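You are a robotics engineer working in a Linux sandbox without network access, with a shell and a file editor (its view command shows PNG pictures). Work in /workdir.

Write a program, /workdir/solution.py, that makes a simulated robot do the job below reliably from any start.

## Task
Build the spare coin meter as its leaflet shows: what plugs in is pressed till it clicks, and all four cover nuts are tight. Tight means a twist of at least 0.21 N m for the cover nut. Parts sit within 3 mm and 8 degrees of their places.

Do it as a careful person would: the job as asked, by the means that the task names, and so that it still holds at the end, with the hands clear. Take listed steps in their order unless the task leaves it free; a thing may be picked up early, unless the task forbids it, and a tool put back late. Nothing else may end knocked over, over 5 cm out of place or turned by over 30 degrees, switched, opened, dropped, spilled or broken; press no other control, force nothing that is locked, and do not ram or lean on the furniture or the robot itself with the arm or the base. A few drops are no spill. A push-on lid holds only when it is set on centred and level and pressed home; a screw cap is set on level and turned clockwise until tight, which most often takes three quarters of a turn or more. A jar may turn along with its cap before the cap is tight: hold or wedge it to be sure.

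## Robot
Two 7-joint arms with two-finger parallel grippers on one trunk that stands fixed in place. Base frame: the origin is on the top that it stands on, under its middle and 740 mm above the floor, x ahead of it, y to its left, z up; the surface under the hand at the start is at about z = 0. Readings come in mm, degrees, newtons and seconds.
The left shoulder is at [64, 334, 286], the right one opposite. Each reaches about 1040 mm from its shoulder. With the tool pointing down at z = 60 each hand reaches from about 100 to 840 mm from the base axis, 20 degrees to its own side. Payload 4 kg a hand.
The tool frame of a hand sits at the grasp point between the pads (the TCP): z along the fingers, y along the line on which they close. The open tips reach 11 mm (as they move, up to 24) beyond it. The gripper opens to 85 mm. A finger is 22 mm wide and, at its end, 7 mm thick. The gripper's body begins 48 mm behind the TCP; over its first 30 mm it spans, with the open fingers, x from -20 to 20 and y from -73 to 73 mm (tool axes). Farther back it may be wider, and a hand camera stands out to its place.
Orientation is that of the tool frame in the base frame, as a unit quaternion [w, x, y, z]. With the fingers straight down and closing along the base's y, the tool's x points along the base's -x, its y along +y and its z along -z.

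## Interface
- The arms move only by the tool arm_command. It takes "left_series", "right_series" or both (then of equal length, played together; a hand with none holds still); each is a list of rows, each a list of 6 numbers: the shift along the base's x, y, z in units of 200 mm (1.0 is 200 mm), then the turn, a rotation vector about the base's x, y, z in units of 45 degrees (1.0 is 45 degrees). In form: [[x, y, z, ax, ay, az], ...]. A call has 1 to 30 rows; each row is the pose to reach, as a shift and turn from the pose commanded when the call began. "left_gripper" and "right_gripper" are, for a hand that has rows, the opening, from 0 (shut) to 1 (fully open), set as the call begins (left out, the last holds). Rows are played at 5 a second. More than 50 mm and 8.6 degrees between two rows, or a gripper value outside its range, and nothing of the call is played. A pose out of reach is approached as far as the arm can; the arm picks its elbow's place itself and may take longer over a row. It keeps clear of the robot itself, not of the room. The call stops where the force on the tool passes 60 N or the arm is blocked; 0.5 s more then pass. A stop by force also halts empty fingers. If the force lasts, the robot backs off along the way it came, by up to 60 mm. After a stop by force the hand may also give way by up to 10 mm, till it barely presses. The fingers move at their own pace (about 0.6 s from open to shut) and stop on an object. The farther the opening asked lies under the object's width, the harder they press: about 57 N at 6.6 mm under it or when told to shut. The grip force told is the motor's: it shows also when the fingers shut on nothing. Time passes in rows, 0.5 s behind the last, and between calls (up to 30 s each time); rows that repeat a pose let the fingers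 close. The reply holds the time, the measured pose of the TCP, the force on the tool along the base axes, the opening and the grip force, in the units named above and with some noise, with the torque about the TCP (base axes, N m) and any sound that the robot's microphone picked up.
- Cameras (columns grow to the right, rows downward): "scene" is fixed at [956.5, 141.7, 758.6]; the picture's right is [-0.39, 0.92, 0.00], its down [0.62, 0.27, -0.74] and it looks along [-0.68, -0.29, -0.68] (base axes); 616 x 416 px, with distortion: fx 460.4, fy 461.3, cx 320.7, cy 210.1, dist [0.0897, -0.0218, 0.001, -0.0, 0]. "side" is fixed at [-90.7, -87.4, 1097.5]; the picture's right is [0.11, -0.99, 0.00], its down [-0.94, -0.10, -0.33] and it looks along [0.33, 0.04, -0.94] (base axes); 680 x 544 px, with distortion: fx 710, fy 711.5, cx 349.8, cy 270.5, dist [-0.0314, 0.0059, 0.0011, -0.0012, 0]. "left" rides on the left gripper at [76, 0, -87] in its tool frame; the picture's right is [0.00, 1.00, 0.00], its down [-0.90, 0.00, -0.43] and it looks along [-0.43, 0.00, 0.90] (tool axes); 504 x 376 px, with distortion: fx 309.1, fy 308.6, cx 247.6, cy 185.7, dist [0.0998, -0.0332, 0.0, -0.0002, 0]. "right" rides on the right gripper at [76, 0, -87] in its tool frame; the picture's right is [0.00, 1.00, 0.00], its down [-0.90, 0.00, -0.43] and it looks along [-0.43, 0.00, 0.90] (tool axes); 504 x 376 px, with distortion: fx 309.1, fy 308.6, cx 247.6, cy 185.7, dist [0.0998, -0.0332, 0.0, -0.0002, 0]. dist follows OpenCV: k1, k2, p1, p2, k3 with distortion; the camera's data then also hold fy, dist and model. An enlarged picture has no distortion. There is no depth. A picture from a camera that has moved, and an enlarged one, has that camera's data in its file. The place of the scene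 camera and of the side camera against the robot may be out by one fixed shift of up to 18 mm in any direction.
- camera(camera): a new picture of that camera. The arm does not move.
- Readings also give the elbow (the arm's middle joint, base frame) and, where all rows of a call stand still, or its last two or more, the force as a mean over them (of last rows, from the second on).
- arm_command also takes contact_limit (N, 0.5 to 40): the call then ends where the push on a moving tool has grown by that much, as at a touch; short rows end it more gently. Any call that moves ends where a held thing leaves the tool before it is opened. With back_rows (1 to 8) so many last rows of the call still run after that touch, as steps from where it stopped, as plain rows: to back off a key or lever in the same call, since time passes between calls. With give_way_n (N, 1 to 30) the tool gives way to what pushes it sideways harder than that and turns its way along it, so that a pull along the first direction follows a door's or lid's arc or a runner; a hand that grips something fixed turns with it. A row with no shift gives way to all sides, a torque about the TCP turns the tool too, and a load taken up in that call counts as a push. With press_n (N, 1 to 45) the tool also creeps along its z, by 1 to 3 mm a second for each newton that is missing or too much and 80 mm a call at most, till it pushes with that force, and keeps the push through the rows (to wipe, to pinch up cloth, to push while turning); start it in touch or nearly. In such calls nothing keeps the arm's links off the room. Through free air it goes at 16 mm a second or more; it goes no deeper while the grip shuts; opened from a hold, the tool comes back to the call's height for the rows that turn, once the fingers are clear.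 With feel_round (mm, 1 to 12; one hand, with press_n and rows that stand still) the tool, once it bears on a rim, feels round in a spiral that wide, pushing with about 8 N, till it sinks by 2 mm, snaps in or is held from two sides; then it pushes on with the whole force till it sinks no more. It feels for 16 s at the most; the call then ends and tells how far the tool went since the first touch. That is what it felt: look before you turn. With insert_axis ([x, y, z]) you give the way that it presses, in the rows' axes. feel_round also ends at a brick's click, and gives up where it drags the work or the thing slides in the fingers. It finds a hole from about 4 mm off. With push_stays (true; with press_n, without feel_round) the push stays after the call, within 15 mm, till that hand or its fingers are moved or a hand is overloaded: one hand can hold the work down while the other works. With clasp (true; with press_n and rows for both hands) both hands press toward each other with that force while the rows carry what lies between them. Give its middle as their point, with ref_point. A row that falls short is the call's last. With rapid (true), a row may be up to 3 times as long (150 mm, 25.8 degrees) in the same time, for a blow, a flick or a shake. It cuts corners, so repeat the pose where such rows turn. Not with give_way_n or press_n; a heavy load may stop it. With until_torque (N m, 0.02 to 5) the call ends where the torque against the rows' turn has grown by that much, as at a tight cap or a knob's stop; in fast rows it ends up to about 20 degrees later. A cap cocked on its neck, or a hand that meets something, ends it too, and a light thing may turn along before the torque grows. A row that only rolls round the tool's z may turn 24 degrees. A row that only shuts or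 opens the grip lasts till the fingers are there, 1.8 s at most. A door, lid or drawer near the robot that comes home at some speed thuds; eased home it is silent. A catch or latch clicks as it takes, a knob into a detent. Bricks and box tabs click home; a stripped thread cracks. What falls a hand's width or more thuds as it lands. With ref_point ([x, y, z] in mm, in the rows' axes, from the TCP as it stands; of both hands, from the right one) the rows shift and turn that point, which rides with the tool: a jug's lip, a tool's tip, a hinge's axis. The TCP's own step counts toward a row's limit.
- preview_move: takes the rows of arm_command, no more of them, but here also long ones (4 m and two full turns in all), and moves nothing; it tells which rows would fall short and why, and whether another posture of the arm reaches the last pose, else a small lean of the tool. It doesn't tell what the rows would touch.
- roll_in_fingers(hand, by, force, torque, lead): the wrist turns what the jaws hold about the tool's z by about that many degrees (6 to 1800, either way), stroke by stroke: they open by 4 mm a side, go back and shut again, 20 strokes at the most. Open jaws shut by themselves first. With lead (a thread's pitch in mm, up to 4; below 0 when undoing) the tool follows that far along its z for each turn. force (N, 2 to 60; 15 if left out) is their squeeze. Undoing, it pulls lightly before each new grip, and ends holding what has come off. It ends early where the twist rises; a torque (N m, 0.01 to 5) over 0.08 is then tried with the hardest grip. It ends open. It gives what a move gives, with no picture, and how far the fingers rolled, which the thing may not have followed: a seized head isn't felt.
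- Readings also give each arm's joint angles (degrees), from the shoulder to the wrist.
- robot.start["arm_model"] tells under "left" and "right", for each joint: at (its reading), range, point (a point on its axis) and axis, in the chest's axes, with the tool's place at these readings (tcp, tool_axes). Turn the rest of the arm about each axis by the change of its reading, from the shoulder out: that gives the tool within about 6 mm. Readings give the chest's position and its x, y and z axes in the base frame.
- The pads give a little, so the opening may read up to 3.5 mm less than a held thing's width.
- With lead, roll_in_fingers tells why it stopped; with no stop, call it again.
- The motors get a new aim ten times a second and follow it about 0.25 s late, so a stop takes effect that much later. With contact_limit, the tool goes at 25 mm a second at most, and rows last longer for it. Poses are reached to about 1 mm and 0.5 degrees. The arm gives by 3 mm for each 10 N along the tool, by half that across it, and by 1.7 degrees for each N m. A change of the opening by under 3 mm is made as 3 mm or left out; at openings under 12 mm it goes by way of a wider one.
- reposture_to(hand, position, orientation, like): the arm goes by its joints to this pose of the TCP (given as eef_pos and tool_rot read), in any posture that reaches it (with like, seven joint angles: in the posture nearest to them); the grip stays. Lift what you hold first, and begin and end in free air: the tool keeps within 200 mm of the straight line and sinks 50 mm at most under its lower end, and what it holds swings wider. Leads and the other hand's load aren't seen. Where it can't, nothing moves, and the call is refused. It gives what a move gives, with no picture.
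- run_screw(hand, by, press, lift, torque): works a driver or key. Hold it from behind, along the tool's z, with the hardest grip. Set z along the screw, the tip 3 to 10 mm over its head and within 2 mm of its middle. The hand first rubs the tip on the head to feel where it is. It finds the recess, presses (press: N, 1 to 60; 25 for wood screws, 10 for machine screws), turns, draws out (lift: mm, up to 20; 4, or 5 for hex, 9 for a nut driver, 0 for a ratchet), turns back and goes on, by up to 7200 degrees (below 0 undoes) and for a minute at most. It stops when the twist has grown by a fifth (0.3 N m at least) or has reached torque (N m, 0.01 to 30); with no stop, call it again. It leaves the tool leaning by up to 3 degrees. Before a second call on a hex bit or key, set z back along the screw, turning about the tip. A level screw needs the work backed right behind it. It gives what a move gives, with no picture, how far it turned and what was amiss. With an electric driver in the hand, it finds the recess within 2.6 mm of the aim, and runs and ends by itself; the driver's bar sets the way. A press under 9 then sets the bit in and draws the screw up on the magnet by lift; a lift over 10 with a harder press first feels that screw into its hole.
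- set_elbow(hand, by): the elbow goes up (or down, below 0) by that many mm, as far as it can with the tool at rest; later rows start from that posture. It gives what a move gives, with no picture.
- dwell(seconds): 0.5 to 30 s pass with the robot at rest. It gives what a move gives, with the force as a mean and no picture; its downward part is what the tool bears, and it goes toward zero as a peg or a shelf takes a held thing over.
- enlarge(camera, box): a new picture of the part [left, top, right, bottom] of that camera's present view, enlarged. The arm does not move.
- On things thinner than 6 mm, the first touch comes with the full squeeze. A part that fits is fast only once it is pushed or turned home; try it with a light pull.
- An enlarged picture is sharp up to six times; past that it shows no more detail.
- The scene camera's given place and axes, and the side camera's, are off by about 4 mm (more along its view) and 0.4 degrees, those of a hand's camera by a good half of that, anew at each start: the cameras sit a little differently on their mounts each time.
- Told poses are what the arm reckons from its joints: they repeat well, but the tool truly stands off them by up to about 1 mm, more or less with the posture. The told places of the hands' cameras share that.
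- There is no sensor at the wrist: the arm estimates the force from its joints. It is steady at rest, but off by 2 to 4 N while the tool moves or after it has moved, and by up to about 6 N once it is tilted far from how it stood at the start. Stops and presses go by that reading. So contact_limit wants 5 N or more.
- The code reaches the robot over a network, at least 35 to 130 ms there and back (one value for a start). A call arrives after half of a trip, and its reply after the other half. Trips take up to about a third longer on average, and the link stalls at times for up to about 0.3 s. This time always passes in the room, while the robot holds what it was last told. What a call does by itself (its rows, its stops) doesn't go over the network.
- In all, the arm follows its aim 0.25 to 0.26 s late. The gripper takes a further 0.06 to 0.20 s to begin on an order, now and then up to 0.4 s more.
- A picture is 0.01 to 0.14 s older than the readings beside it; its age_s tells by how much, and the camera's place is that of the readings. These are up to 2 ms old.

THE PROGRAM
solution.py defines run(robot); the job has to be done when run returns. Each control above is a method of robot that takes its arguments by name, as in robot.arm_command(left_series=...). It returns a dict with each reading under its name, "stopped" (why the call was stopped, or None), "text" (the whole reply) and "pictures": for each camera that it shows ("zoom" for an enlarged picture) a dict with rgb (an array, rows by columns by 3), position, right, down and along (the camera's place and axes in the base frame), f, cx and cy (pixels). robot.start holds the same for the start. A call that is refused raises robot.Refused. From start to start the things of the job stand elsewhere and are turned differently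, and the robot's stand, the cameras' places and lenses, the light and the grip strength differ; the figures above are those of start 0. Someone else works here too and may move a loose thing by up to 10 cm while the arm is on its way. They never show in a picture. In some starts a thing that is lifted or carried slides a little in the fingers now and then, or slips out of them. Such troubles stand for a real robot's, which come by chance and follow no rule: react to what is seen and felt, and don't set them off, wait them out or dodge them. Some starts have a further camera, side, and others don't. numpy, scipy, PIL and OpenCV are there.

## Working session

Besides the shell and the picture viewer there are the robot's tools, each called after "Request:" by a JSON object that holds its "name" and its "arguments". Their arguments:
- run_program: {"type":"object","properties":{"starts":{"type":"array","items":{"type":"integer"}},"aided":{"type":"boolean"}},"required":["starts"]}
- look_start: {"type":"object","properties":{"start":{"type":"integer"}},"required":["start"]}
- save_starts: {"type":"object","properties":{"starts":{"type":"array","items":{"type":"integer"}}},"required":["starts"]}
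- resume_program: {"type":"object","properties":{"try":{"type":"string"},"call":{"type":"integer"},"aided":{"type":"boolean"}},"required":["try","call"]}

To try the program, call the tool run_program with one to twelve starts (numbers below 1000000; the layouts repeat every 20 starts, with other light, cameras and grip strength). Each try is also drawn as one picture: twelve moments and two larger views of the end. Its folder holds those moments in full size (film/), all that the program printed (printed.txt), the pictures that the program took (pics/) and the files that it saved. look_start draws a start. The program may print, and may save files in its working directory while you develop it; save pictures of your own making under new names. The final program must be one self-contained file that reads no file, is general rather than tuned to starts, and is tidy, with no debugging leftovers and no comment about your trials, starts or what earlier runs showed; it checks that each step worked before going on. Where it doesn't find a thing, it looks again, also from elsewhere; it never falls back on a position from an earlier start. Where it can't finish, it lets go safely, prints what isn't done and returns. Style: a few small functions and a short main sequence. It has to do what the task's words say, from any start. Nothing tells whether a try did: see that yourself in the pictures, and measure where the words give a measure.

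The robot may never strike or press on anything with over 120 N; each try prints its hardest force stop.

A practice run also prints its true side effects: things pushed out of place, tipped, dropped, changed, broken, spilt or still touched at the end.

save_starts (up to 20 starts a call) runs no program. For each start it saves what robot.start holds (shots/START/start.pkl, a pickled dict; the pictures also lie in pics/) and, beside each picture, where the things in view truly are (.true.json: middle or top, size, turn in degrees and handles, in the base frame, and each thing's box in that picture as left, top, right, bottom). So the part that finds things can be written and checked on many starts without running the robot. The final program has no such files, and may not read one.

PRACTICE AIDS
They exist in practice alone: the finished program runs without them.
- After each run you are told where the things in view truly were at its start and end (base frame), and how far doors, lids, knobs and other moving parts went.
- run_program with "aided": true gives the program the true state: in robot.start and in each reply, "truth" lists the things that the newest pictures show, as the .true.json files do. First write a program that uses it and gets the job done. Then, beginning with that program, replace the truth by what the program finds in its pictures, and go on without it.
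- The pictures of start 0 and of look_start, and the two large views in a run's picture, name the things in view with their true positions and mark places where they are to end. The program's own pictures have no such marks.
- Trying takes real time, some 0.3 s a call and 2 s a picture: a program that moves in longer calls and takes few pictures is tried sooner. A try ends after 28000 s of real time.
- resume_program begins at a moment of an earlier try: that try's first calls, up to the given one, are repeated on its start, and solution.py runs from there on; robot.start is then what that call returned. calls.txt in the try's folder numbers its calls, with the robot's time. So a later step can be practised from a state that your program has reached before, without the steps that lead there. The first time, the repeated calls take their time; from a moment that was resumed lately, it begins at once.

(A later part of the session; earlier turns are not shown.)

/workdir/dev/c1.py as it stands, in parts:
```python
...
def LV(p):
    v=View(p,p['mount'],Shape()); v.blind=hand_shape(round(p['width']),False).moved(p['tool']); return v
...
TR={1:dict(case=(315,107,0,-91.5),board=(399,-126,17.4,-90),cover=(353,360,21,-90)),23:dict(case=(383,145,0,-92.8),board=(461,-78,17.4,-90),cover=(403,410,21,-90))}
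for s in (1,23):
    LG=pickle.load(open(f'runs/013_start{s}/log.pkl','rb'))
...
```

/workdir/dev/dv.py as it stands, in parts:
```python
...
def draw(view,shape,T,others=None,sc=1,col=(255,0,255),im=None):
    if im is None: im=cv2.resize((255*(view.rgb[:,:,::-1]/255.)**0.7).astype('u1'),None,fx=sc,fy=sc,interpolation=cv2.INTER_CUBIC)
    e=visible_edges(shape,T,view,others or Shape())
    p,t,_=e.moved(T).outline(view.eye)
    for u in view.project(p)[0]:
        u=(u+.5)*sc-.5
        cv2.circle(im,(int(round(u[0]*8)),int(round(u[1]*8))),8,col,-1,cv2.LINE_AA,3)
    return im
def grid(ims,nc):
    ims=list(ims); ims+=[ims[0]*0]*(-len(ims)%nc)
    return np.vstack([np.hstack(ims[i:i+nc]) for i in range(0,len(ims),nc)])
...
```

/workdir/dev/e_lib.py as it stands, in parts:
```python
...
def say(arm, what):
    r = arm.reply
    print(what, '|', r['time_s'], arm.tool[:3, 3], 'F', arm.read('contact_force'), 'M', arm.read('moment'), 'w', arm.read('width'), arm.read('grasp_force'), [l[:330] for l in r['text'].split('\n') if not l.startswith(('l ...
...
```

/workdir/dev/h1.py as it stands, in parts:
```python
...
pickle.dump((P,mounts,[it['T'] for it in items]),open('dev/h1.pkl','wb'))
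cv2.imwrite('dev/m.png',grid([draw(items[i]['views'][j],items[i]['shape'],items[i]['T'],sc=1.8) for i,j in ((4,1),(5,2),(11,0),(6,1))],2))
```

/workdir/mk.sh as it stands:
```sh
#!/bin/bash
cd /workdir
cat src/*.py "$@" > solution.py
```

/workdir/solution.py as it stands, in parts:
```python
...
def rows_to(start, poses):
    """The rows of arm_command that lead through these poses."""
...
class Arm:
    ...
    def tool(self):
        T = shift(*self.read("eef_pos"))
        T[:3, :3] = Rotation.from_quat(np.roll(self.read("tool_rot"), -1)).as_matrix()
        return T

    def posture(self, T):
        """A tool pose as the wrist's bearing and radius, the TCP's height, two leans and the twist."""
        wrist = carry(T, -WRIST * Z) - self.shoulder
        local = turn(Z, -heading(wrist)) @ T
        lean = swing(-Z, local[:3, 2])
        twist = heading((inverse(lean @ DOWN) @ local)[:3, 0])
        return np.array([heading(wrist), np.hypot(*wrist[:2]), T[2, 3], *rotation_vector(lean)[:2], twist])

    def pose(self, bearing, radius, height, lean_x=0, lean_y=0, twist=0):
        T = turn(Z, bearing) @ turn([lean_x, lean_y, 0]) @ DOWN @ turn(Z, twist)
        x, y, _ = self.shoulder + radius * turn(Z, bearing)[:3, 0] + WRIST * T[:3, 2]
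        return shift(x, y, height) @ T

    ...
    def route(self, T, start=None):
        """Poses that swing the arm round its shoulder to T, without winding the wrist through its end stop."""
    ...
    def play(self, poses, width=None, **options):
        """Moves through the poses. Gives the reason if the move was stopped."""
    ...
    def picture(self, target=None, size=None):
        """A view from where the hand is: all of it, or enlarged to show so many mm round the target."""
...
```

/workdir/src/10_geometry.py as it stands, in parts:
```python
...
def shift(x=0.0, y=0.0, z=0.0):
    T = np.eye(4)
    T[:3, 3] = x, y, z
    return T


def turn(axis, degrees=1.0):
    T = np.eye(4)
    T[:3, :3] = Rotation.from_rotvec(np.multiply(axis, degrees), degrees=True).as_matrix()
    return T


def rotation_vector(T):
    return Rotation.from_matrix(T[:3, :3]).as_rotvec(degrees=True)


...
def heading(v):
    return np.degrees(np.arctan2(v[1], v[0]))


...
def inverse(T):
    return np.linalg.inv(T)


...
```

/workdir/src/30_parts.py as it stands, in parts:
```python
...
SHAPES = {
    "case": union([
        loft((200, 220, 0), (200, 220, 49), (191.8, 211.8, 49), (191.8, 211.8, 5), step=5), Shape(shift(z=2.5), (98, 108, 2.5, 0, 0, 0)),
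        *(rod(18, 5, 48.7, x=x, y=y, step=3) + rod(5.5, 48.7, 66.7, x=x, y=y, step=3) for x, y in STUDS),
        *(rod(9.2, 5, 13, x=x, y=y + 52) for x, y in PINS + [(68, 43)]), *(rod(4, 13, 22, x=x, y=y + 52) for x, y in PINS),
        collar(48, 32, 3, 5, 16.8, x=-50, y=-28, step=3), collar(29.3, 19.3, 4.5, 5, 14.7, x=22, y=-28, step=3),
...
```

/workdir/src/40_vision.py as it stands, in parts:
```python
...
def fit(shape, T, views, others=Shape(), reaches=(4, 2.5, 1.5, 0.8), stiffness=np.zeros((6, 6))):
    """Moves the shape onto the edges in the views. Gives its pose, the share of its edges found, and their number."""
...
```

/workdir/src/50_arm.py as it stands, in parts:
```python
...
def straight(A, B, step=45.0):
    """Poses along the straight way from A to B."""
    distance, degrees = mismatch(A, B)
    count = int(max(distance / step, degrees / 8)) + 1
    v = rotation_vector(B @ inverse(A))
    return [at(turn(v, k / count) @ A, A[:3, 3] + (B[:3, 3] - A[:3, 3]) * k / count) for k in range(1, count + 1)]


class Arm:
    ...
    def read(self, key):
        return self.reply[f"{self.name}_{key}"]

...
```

```bash
cd /workdir && cat > dev/c2.py <<'E'
src=open('dev/c1.py').read(); exec(src[:src.index('for s in (1,23)')])
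LG=pickle.load(open('runs/013_start23/log.pkl','rb'))
ims=[]
for k,p in LG[:7]:
    print(k,p['f'],p['cx'],p['cy'],p['tool'][:3,3])
    if k=='finger': continue
    v=LV(p); T=shift(*TR[23][k][:3])@turn(Z,TR[23][k][3])
    ims.append(draw(v,SHAPES[k],T,sc=1.3))
    best=max((fit(SHAPES[k],shift(a,b,0)@T,[v],reaches=(2,1.5,1,.7)) for a in (-2,0,2) for b in (-2,0,2)),key=lambda f:f[1])
    print('   ',(best[0]-T)[:3,3],rotation_vector(best[0]@inverse(T)),best[1])
cv2.imwrite('dev/m.png',grid(ims,3))
E
python3 dev/c2.py
```

```text
finger 746.1 570.9 -49.4 [ 370.3 -216.9  279.8]
finger 746.1 -66.8 -49.4 [ 370.3 -216.9  279.8]
board 545.9 381.3 317.8 [ 482.9 -189.9  164.4]
    [ 1.28  1.52 -0.89] [ 0.27 -0.19 -0.1 ] 0.7511573119432093
board 548.2 113.6 319.2 [380.3 -20.  166.3]
    [ 1.12  1.41 -0.46] [ 0.21 -0.37  0.03] 0.7364694065892899
case 367.7 284.8 214.6 [433.2  42.6 200.9]
    [0.77 2.45 0.04] [ 0.19 -0.52  0.01] 0.6648180698060646
case 387.4 246.2 226.1 [394.  171.6 220.6]
    [ 0.7   2.48 -0.68] [ 0.25 -0.13 -0.01] 0.66785711931157
case 370.1 207.9 215.9 [261.3 157.3 202.3]
    [ 0.52  2.45 -0.88] [-0.   -0.26  0.16] 0.7024456080439867
```

View /workdir/dev/m.png

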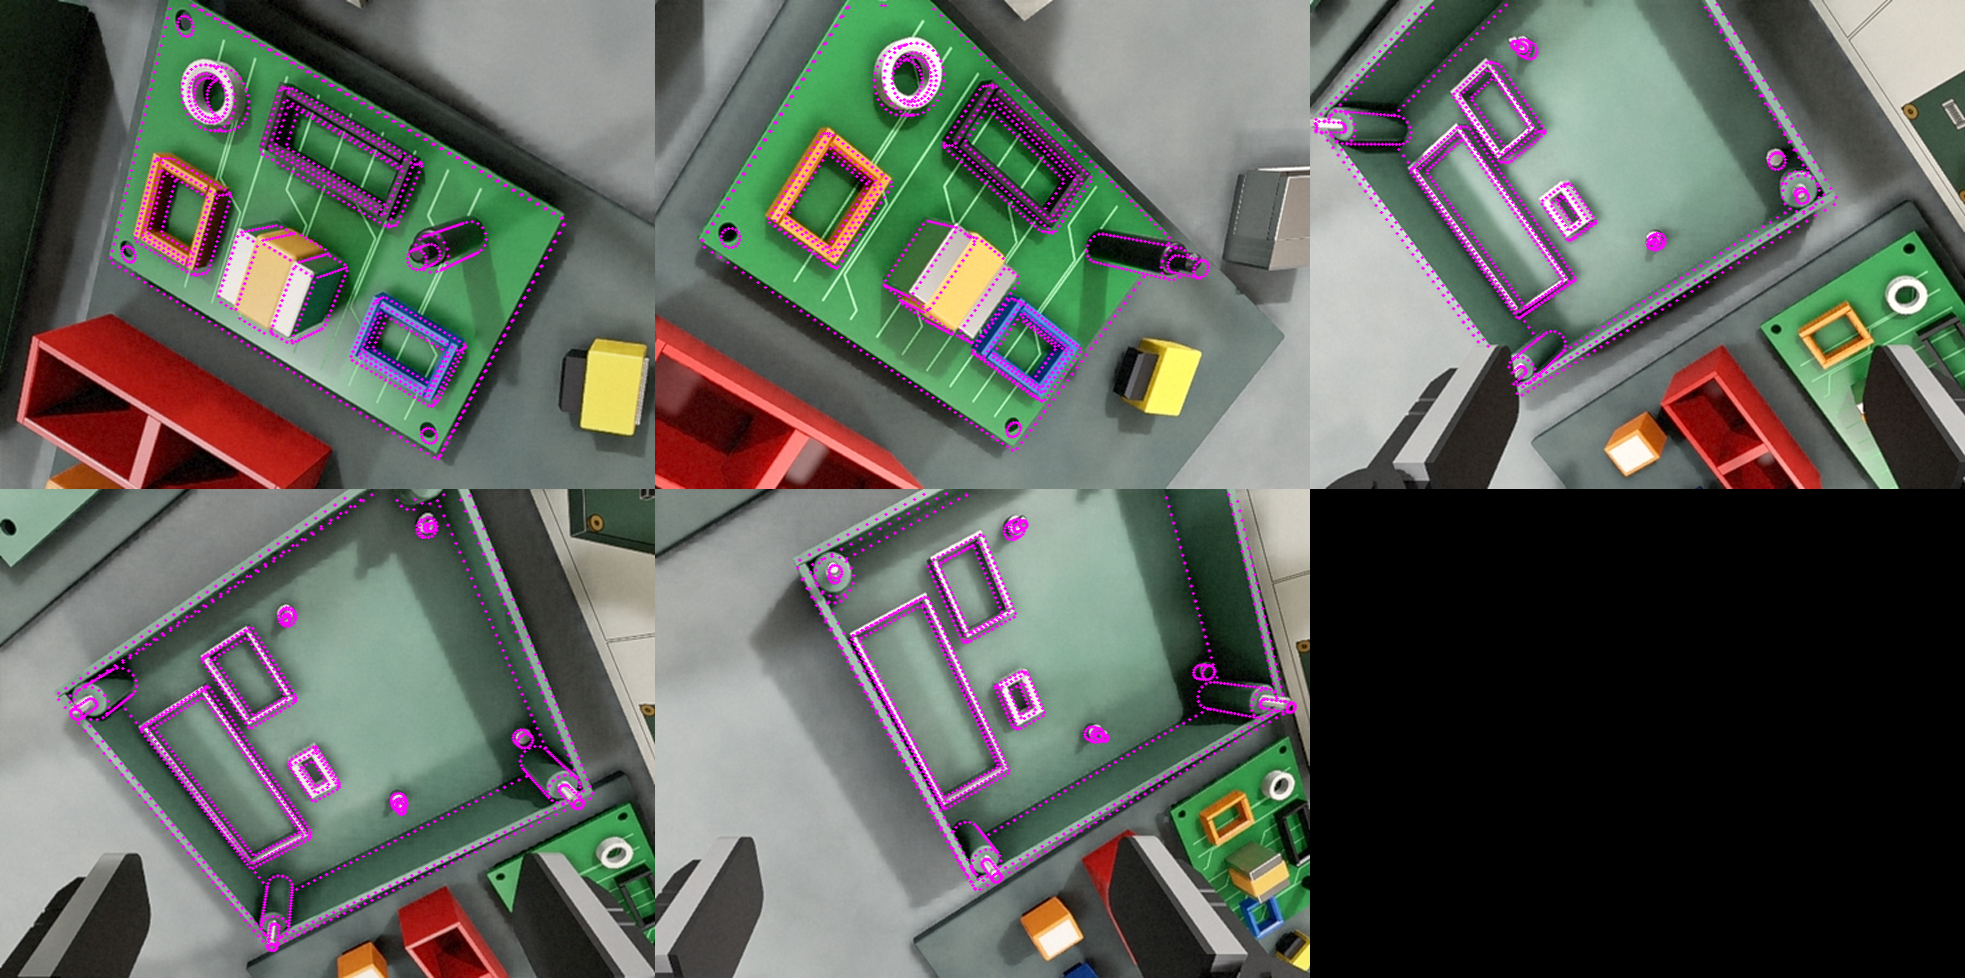

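```bash
cd /workdir
ls runs/013_start23/pics | wc -l; ls -la --time-style=full-iso runs/013_start23 solution.py | cut -c30-
cat > dev/e_t.py <<'E'
def run(robot):
    L, R = Arm(robot, 'left'), Arm(robot, 'right')
    def timed(what, f):
        t, s = time.time(), R.reply['time_s']; r = f()
        if isinstance(r, dict) and 'right_eef_pos' in r: R.reply = r
        print(what, 'real', round(time.time() - t, 2), 'sim', round(R.reply['time_s'] - s, 2), R.tool[:3, 3], R.read('joint angles'), list(R.reply['pictures']), [l[:200] for l in R.reply['text'].split('\n') if not l.startswith(('left_', 'right_', 'chest', 'time_s'))])
        return r
    def repo(T):
        b, *_, tw = R.posture(T)
        return robot.reposture_to(hand='right', position=T[:3, 3].tolist(), orientation=np.roll(Rotation.from_matrix(T[:3, :3]).as_quat(), 1).tolist(), like=[b, 30, 0, 100, 0, 50, -tw])
    timed('repo', lambda: repo(R.pose(0, 400, 250)))
    timed('repo', lambda: repo(R.pose(30, 450, 200, twist=90)))
    timed('repo', lambda: repo(R.pose(0, 400, 250, twist=-120)))
    timed('repo', lambda: repo(R.pose(0, 400, 250, twist=178)))
    timed('repo', lambda: repo(R.pose(0, 400, 250, 45, 0, twist=90)))
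    timed('repo', lambda: repo(R.pose(0, 400, 250)))
    timed('rows', lambda: R.play(R.route(R.pose(30, 450, 200, twist=90))))
    timed('rows', lambda: R.play(R.route(R.pose(0, 400, 250, twist=-120))))
    timed('rapid', lambda: R.play(R.route(R.pose(30, 450, 200, twist=90))[::-1][::2][::-1], rapid=True))
    timed('rapid', lambda: R.play(R.route(R.pose(0, 400, 250, twist=-120))[::-1][::3][::-1], rapid=True))
    timed('one', lambda: R.play([R.tool]))
    timed('30 still', lambda: R.play([R.tool] * 30))
    timed('spin', lambda: R.play([R.tool @ turn(Z, 23 * k) for k in range(1, 13)]))
    timed('enlarge', lambda: R.picture())
    timed('enlarge', lambda: R.picture(R.tool[:3, 3], 50))
    timed('camera', lambda: robot.camera(camera='right'))
    timed('dwell', lambda: robot.dwell(seconds=10))
    r = timed('preview', lambda: robot.preview_move(right_series=rows_to(R.tool, R.route(R.pose(100, 250, 200)))[-30:])); print(r['text'], list(r))
    r = timed('preview', lambda: robot.preview_move(right_series=rows_to(R.tool, [R.pose(0, 400, 250), R.pose(40, 900, 250)]))); print(r['text'])
    t = time.time(); x = sum(i * i for i in range(10 ** 7)); print('cpu', time.time() - t)
E
./mk.sh dev/e_lib.py dev/e_t.py; python3 -c "
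import time
t = time.time(); x = sum(i * i for i in range(10 ** 7)); print('cpu', time.time() - t)"
```

```text
114
4 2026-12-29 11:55:55.272788241 +0000 solution.py



 4096 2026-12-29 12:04:54.216810973 +0000 .
 4096 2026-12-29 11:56:13.308789002 +0000 ..
 3532 1970-01-01 00:00:00.000000000 +0000 calls.txt
 4096 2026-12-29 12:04:54.192810972 +0000 film
29332 1970-01-01 00:00:00.000000000 +0000 film.png
59829 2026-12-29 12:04:43.372810516 +0000 log.pkl
 4096 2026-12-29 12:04:43.304981702 +0000 pics
 9410 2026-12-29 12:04:43.352810515 +0000 printed.txt
34214 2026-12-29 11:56:13.104709909 +0000 solution.py
cpu 0.6760995388031006
```

Request:
{"name": "run_program", "arguments": {"starts": [1], "aided": true}}

```text
start 1: the program ran to its end; ended at 89 s after 19 calls; force stops 0; side effects: none; picture: runs/014_start1/film.png
truly, at the start (base frame, mm): spare meter case middle [315.0, 107.0, 34.0], turned -92.0 degrees; circuit board middle [399.0, -126.0, 43.0], turned -90.0 degrees; coin chute middle [417.0, -260.0, 28.0], turned -94.0 degrees; token box middle [300.0, -106.0, 29.0], turned -90.0 degrees; meter cover middle [353.0, 360.0, 32.0], turned -90.0 degrees; relay middle [235.0, -73.0, 24.0], turned -90.0 degrees; timer module middle [235.0, -143.0, 24.0], turned -90.0 degrees; display module middle [161.0, -277.0, 20.0], turned -136.0 degrees; meter fuse middle [345.0, -262.0, 18.0], turned -46.0 degrees; coin sensor middle [300.0, -212.0, 23.0], turned -90.0 degrees; cover nut middle [208.0, 384.0, 16.0], turned -103.0 degrees; cover nut middle [39.0, 411.0, 7.0], turned 64.0 degrees; cover nut middle [212.0, 320.0, 16.0], turned 177.0 degrees; cover nut middle [193.0, 270.0, 16.0], turned -90.0 degrees; start button cap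 middle [115.0, -110.0, 8.0], turned 69.0 degrees; coin mouthpiece middle [173.0, -167.0, 18.0], turned 83.0 degrees
truly, at the end (base frame, mm): spare meter case middle [315.0, 107.0, 34.0], turned -92.0 degrees; circuit board middle [399.0, -126.0, 43.0], turned -90.0 degrees; coin chute middle [417.0, -260.0, 28.0], turned -94.0 degrees; token box middle [300.0, -106.0, 29.0], turned -90.0 degrees; meter cover middle [353.0, 360.0, 32.0], turned -90.0 degrees; relay middle [235.0, -73.0, 24.0], turned -90.0 degrees; timer module middle [235.0, -143.0, 24.0], turned -90.0 degrees; display module middle [161.0, -277.0, 20.0], turned -136.0 degrees; meter fuse middle [345.0, -262.0, 18.0], turned -46.0 degrees; coin sensor middle [300.0, -212.0, 23.0], turned -90.0 degrees; cover nut middle [208.0, 384.0, 16.0], turned -103.0 degrees; cover nut middle [39.0, 411.0, 7.0], turned 64.0 degrees; cover nut middle [212.0, 320.0, 16.0], turned 177.0 degrees; cover nut middle [193.0, 270.0, 16.0], turned -90.0 degrees; start button cap middle [115.0, -110.0, 8.0], turned 69.0 degrees; coin mouthpiece middle [173.0, -167.0, 18.0], turned 83.0 degrees
330.   249.5] [12.4, 15.9, 16.3, 99.4, -5.0, 65.5, -172.4] [] []
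repo real 4.4 sim 5.8 [ 460.1 -110.8  249.7] [-26.6, 27.5, -37.0, 107.4, -38.0, 50.8, -71.6] [] []
repo real 2.92 sim 4.4 [ 460.3 -330.4  250.2] [-1.5, 15.9, -1.8, 98.7, 0.8, 65.5, -0.5] [] []
rows real 1.4 sim 2.2 [ 450.  -104.6  199.1] [33.6, 24.9, 5.2, 95.5, -2.4, 59.5, -88.2] [] ["right joints allow a turn about the tool's z of: [140.0, -320.0]"]
rows real 3.47 sim 5.2 [ 459.2 -329.9  250.4] [-22.8, 18.3, -29.9, 98.2, 9.9, 66.0, 110.7] [] ["right joints allow a turn about the tool's z of: [360.0, -120.0]"]
rapid real 2.78 sim 4.1 [ 450.5 -106.   200.2] [75.9, 55.4, 93.8, 97.0, -55.5, 89.1, -38.1] [] ["right joints allow a turn about the tool's z of: [150.0, -320.0]"]
rapid real 2.63 sim 4.1 [ 459.3 -328.5  250.1] [-29.0, 19.9, -39.0, 98.2, 13.6, 66.4, 105.9] [] ["right joints allow a turn about the tool's z of: [300.0, -120.0]"]
one real 0.72 sim 0.8 [ 459.3 -328.5  250.4] [-29.0, 19.8, -39.0, 98.3, 13.6, 66.4, 105.9] [] ["right joints allow a turn about the tool's z of: [300.0, -120.0]"]
30 still real 3.81 sim 6.6 [ 459.3 -328.5  250.4] [-29.0, 19.8, -39.0, 98.3, 13.6, 66.4, 105.9] [] ["right joints allow a turn about the tool's z of: [300.0, -120.0]"]
spin real 3.09 sim 4.5 [ 459.8 -328.2  249.7] [52.4, 51.2, 103.4, 100.6, -49.3, 93.4, -102.0] [] ["right joints allow a turn about the tool's z of: [80.0, -330.0]"]
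enlarge real 0.52 sim 0.0 [ 459.8 -328.2  249.7] [52.4, 51.2, 103.4, 100.6, -49.3, 93.4, -102.0] [] ["right joints allow a turn about the tool's z of: [80.0, -330.0]"]
enlarge real 0.36 sim 0.0 [ 459.8 -328.2  249.7] [52.4, 51.2, 103.4, 100.6, -49.3, 93.4, -102.0] [] ["right joints allow a turn about the tool's z of: [80.0, -330.0]"]
camera real 0.31 sim 0.0 [ 459.8 -328.2  249.7] [52.4, 51.2, 103.4, 100.6, -49.3, 93.4, -102.0] [] ["right joints allow a turn about the tool's z of: [80.0, -330.0]"]
dwell real 6.01 sim 10.9 [ 459.8 -328.4  250. ] [52.4, 51.1, 103.3, 100.6, -49.2, 93.4, -101.8] [] []
preview real 0.31 sim 0.0 [ 459.8 -328.4  250. ] [52.4, 51.1, 103.3, 100.6, -49.2, 93.4, -101.8] [] []
every row is in reach ['stopped', 'text', 'every row is in reach', 'truth', 'pictures']
preview real 0.34 sim 0.0 [ 459.8 -328.4  250. ] [52.4, 51.1, 103.3, 100.6, -49.2, 93.4, -101.8] [] []
right hand would fall short: row 2 (row 2: joint 4 at its end (1 is at the shoulder); short by 244.0 mm and 15.0 degrees; no clear posture reaches the last pose from here)
cpu 0.6671843528747559
```

```bash
cd /workdir && cat runs/014_start1/printed.txt | cut -c1-400
```

```text
repo real 5.35 sim 8.0 [ 459.8 -329.9  249.9] [-2.1, 15.8, -2.5, 98.9, 0.8, 65.3, -0.5] [] []
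repo real 3.75 sim 5.2 [ 449.8 -105.4  200.2] [31.7, 25.1, 2.6, 94.9, -1.1, 60.2, -88.9] [] []
repo real 8.32 sim 11.2 [ 460.5 -330.4  250. ] [-4.9, 16.1, -5.8, 98.6, 1.6, 65.5, 118.3] [] []
repo real 10.85 sim 15.4 [ 460.  -330.   249.5] [12.4, 15.9, 16.3, 99.4, -5.0, 65.5, -172.4] [] []
repo real 4.4 sim 5.8 [ 460.1 -110.8  249.7] [-26.6, 27.5, -37.0, 107.4, -38.0, 50.8, -71.6] [] []
repo real 2.92 sim 4.4 [ 460.3 -330.4  250.2] [-1.5, 15.9, -1.8, 98.7, 0.8, 65.5, -0.5] [] []
rows real 1.4 sim 2.2 [ 450.  -104.6  199.1] [33.6, 24.9, 5.2, 95.5, -2.4, 59.5, -88.2] [] ["right joints allow a turn about the tool's z of: [140.0, -320.0]"]
rows real 3.47 sim 5.2 [ 459.2 -329.9  250.4] [-22.8, 18.3, -29.9, 98.2, 9.9, 66.0, 110.7] [] ["right joints allow a turn about the tool's z of: [360.0, -120.0]"]
rapid real 2.78 sim 4.1 [ 450.5 -106.   200.2] [75.9, 55.4, 93.8, 97.0, -55.5, 89.1, -38.1] [] ["right joints allow a turn about the tool's z of: [150.0, -320.0]"]
rapid real 2.63 sim 4.1 [ 459.3 -328.5  250.1] [-29.0, 19.9, -39.0, 98.2, 13.6, 66.4, 105.9] [] ["right joints allow a turn about the tool's z of: [300.0, -120.0]"]
one real 0.72 sim 0.8 [ 459.3 -328.5  250.4] [-29.0, 19.8, -39.0, 98.3, 13.6, 66.4, 105.9] [] ["right joints allow a turn about the tool's z of: [300.0, -120.0]"]
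30 still real 3.81 sim 6.6 [ 459.3 -328.5  250.4] [-29.0, 19.8, -39.0, 98.3, 13.6, 66.4, 105.9] [] ["right joints allow a turn about the tool's z of: [300.0, -120.0]"]
spin real 3.09 sim 4.5 [ 459.8 -328.2  249.7] [52.4, 51.2, 103.4, 100.6, -49.3, 93.4, -102.0] [] ["right joints allow a turn about the tool's z of: [80.0, -330.0]"]
enlarge real 0.52 sim 0.0 [ 459.8 -328.2  249.7] [52.4, 51.2, 103.4, 100.6, -49.3, 93.4, -102.0] [] ["right joints allow a turn about the tool's z of: [80.0, -330.0]"]
enlarge real 0.36 sim 0.0 [ 459.8 -328.2  249.7] [52.4, 51.2, 103.4, 100.6, -49.3, 93.4, -102.0] [] ["right joints allow a turn about the tool's z of: [80.0, -330.0]"]
camera real 0.31 sim 0.0 [ 459.8 -328.2  249.7] [52.4, 51.2, 103.4, 100.6, -49.3, 93.4, -102.0] [] ["right joints allow a turn about the tool's z of: [80.0, -330.0]"]
dwell real 6.01 sim 10.9 [ 459.8 -328.4  250. ] [52.4, 51.1, 103.3, 100.6, -49.2, 93.4, -101.8] [] []
preview real 0.31 sim 0.0 [ 459.8 -328.4  250. ] [52.4, 51.1, 103.3, 100.6, -49.2, 93.4, -101.8] [] []
every row is in reach ['stopped', 'text', 'every row is in reach', 'truth', 'pictures']
preview real 0.34 sim 0.0 [ 459.8 -328.4  250. ] [52.4, 51.1, 103.3, 100.6, -49.2, 93.4, -101.8] [] []
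right hand would fall short: row 2 (row 2: joint 4 at its end (1 is at the shoulder); short by 244.0 mm and 15.0 degrees; no clear posture reaches the last pose from here)
cpu 0.6671843528747559
```

```bash
cd /workdir
grep -n roll runs/013_start23/calls.txt; cat > dev/e_q.py <<'E'
def run(robot):
    L = Arm(robot, 'left')
    print([t for t in robot.start.get('truth', []) if t['name'] == 'cover nut'])
    say(L, 'start')
    L.play([L.tool] * 5, 0); say(L, 'shut')
    for k in range(22):
        L.play([L.tool @ turn(Z, a) for a in (1.5, 3, 3, 3, 3)]); say(L, f'turn {heading(L.tool[:3, 0]):.1f}')
    L.play([L.tool] * 2, 45); say(L, 'open')
    L.play(straight(L.tool, shift(z=100) @ L.tool))
    print(robot.camera(camera='left')['truth'])
E
./mk.sh dev/e_lib.py dev/e_q.py
```

```text
108:108 211.7 s roll_in_fingers
110:110 283.2 s roll_in_fingers
112:112 345.3 s roll_in_fingers
```

```bash
cd /workdir && ls && ls runs dev src && wc -l src/*.py dev/*.py
```

```text
dev
mk.sh
pics
runs
shots
solution.py
src
start0
dev:
bundle.py
c1.py
c2.py
dv.py
e_data.py
e_geo.py
e_lib.py
e_m1.py
e_m2.py
e_m3.py
e_q.py
e_t.py
f1.py
f2.py
f3.py
g1.py
g2.pkl
g2.py
g2m.py
g3.pkl
g3.py
g4.pkl
g4.py
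g5.pkl
g5.py
g5m.py
grip.py
h1.pkl
h1.py
h1m.py
lib0.py
m.png
m2.png
mont.py
motion0.py
pr.sh
showdata.py
showgeo.py
showlog.py
tab.py

runs:
002_start1
003_start1
004_start1
005_start1
006_start1
007_start1
008_start1
009_start2
009_start3
010_start2
010_start3
011_start1
011_start3
012_start1
012_start3
013_start1
013_start23
014_start1

src:
10_geometry.py
20_shapes.py
30_parts.py
40_vision.py
50_arm.py
   69 src/10_geometry.py
  120 src/20_shapes.py
   46 src/30_parts.py
  180 src/40_vision.py
  124 src/50_arm.py
   64 dev/bundle.py
   42 dev/c1.py
   11 dev/c2.py
   27 dev/dv.py
   41 dev/e_data.py
   24 dev/e_geo.py
   46 dev/e_lib.py
   82 dev/e_m1.py
   78 dev/e_m2.py
   91 dev/e_m3.py
   10 dev/e_q.py
   30 dev/e_t.py
   14 dev/f1.py
   19 dev/f2.py
    9 dev/f3.py
   14 dev/g1.py
   33 dev/g2.py
   25 dev/g2m.py
   16 dev/g3.py
   15 dev/g4.py
   17 dev/g5.py
   23 dev/g5m.py
   18 dev/grip.py
   24 dev/h1.py
   28 dev/h1m.py
   52 dev/lib0.py
   10 dev/mont.py
   70 dev/motion0.py
    8 dev/showdata.py
   12 dev/showgeo.py
    7 dev/showlog.py
   10 dev/tab.py
 1509 total
```

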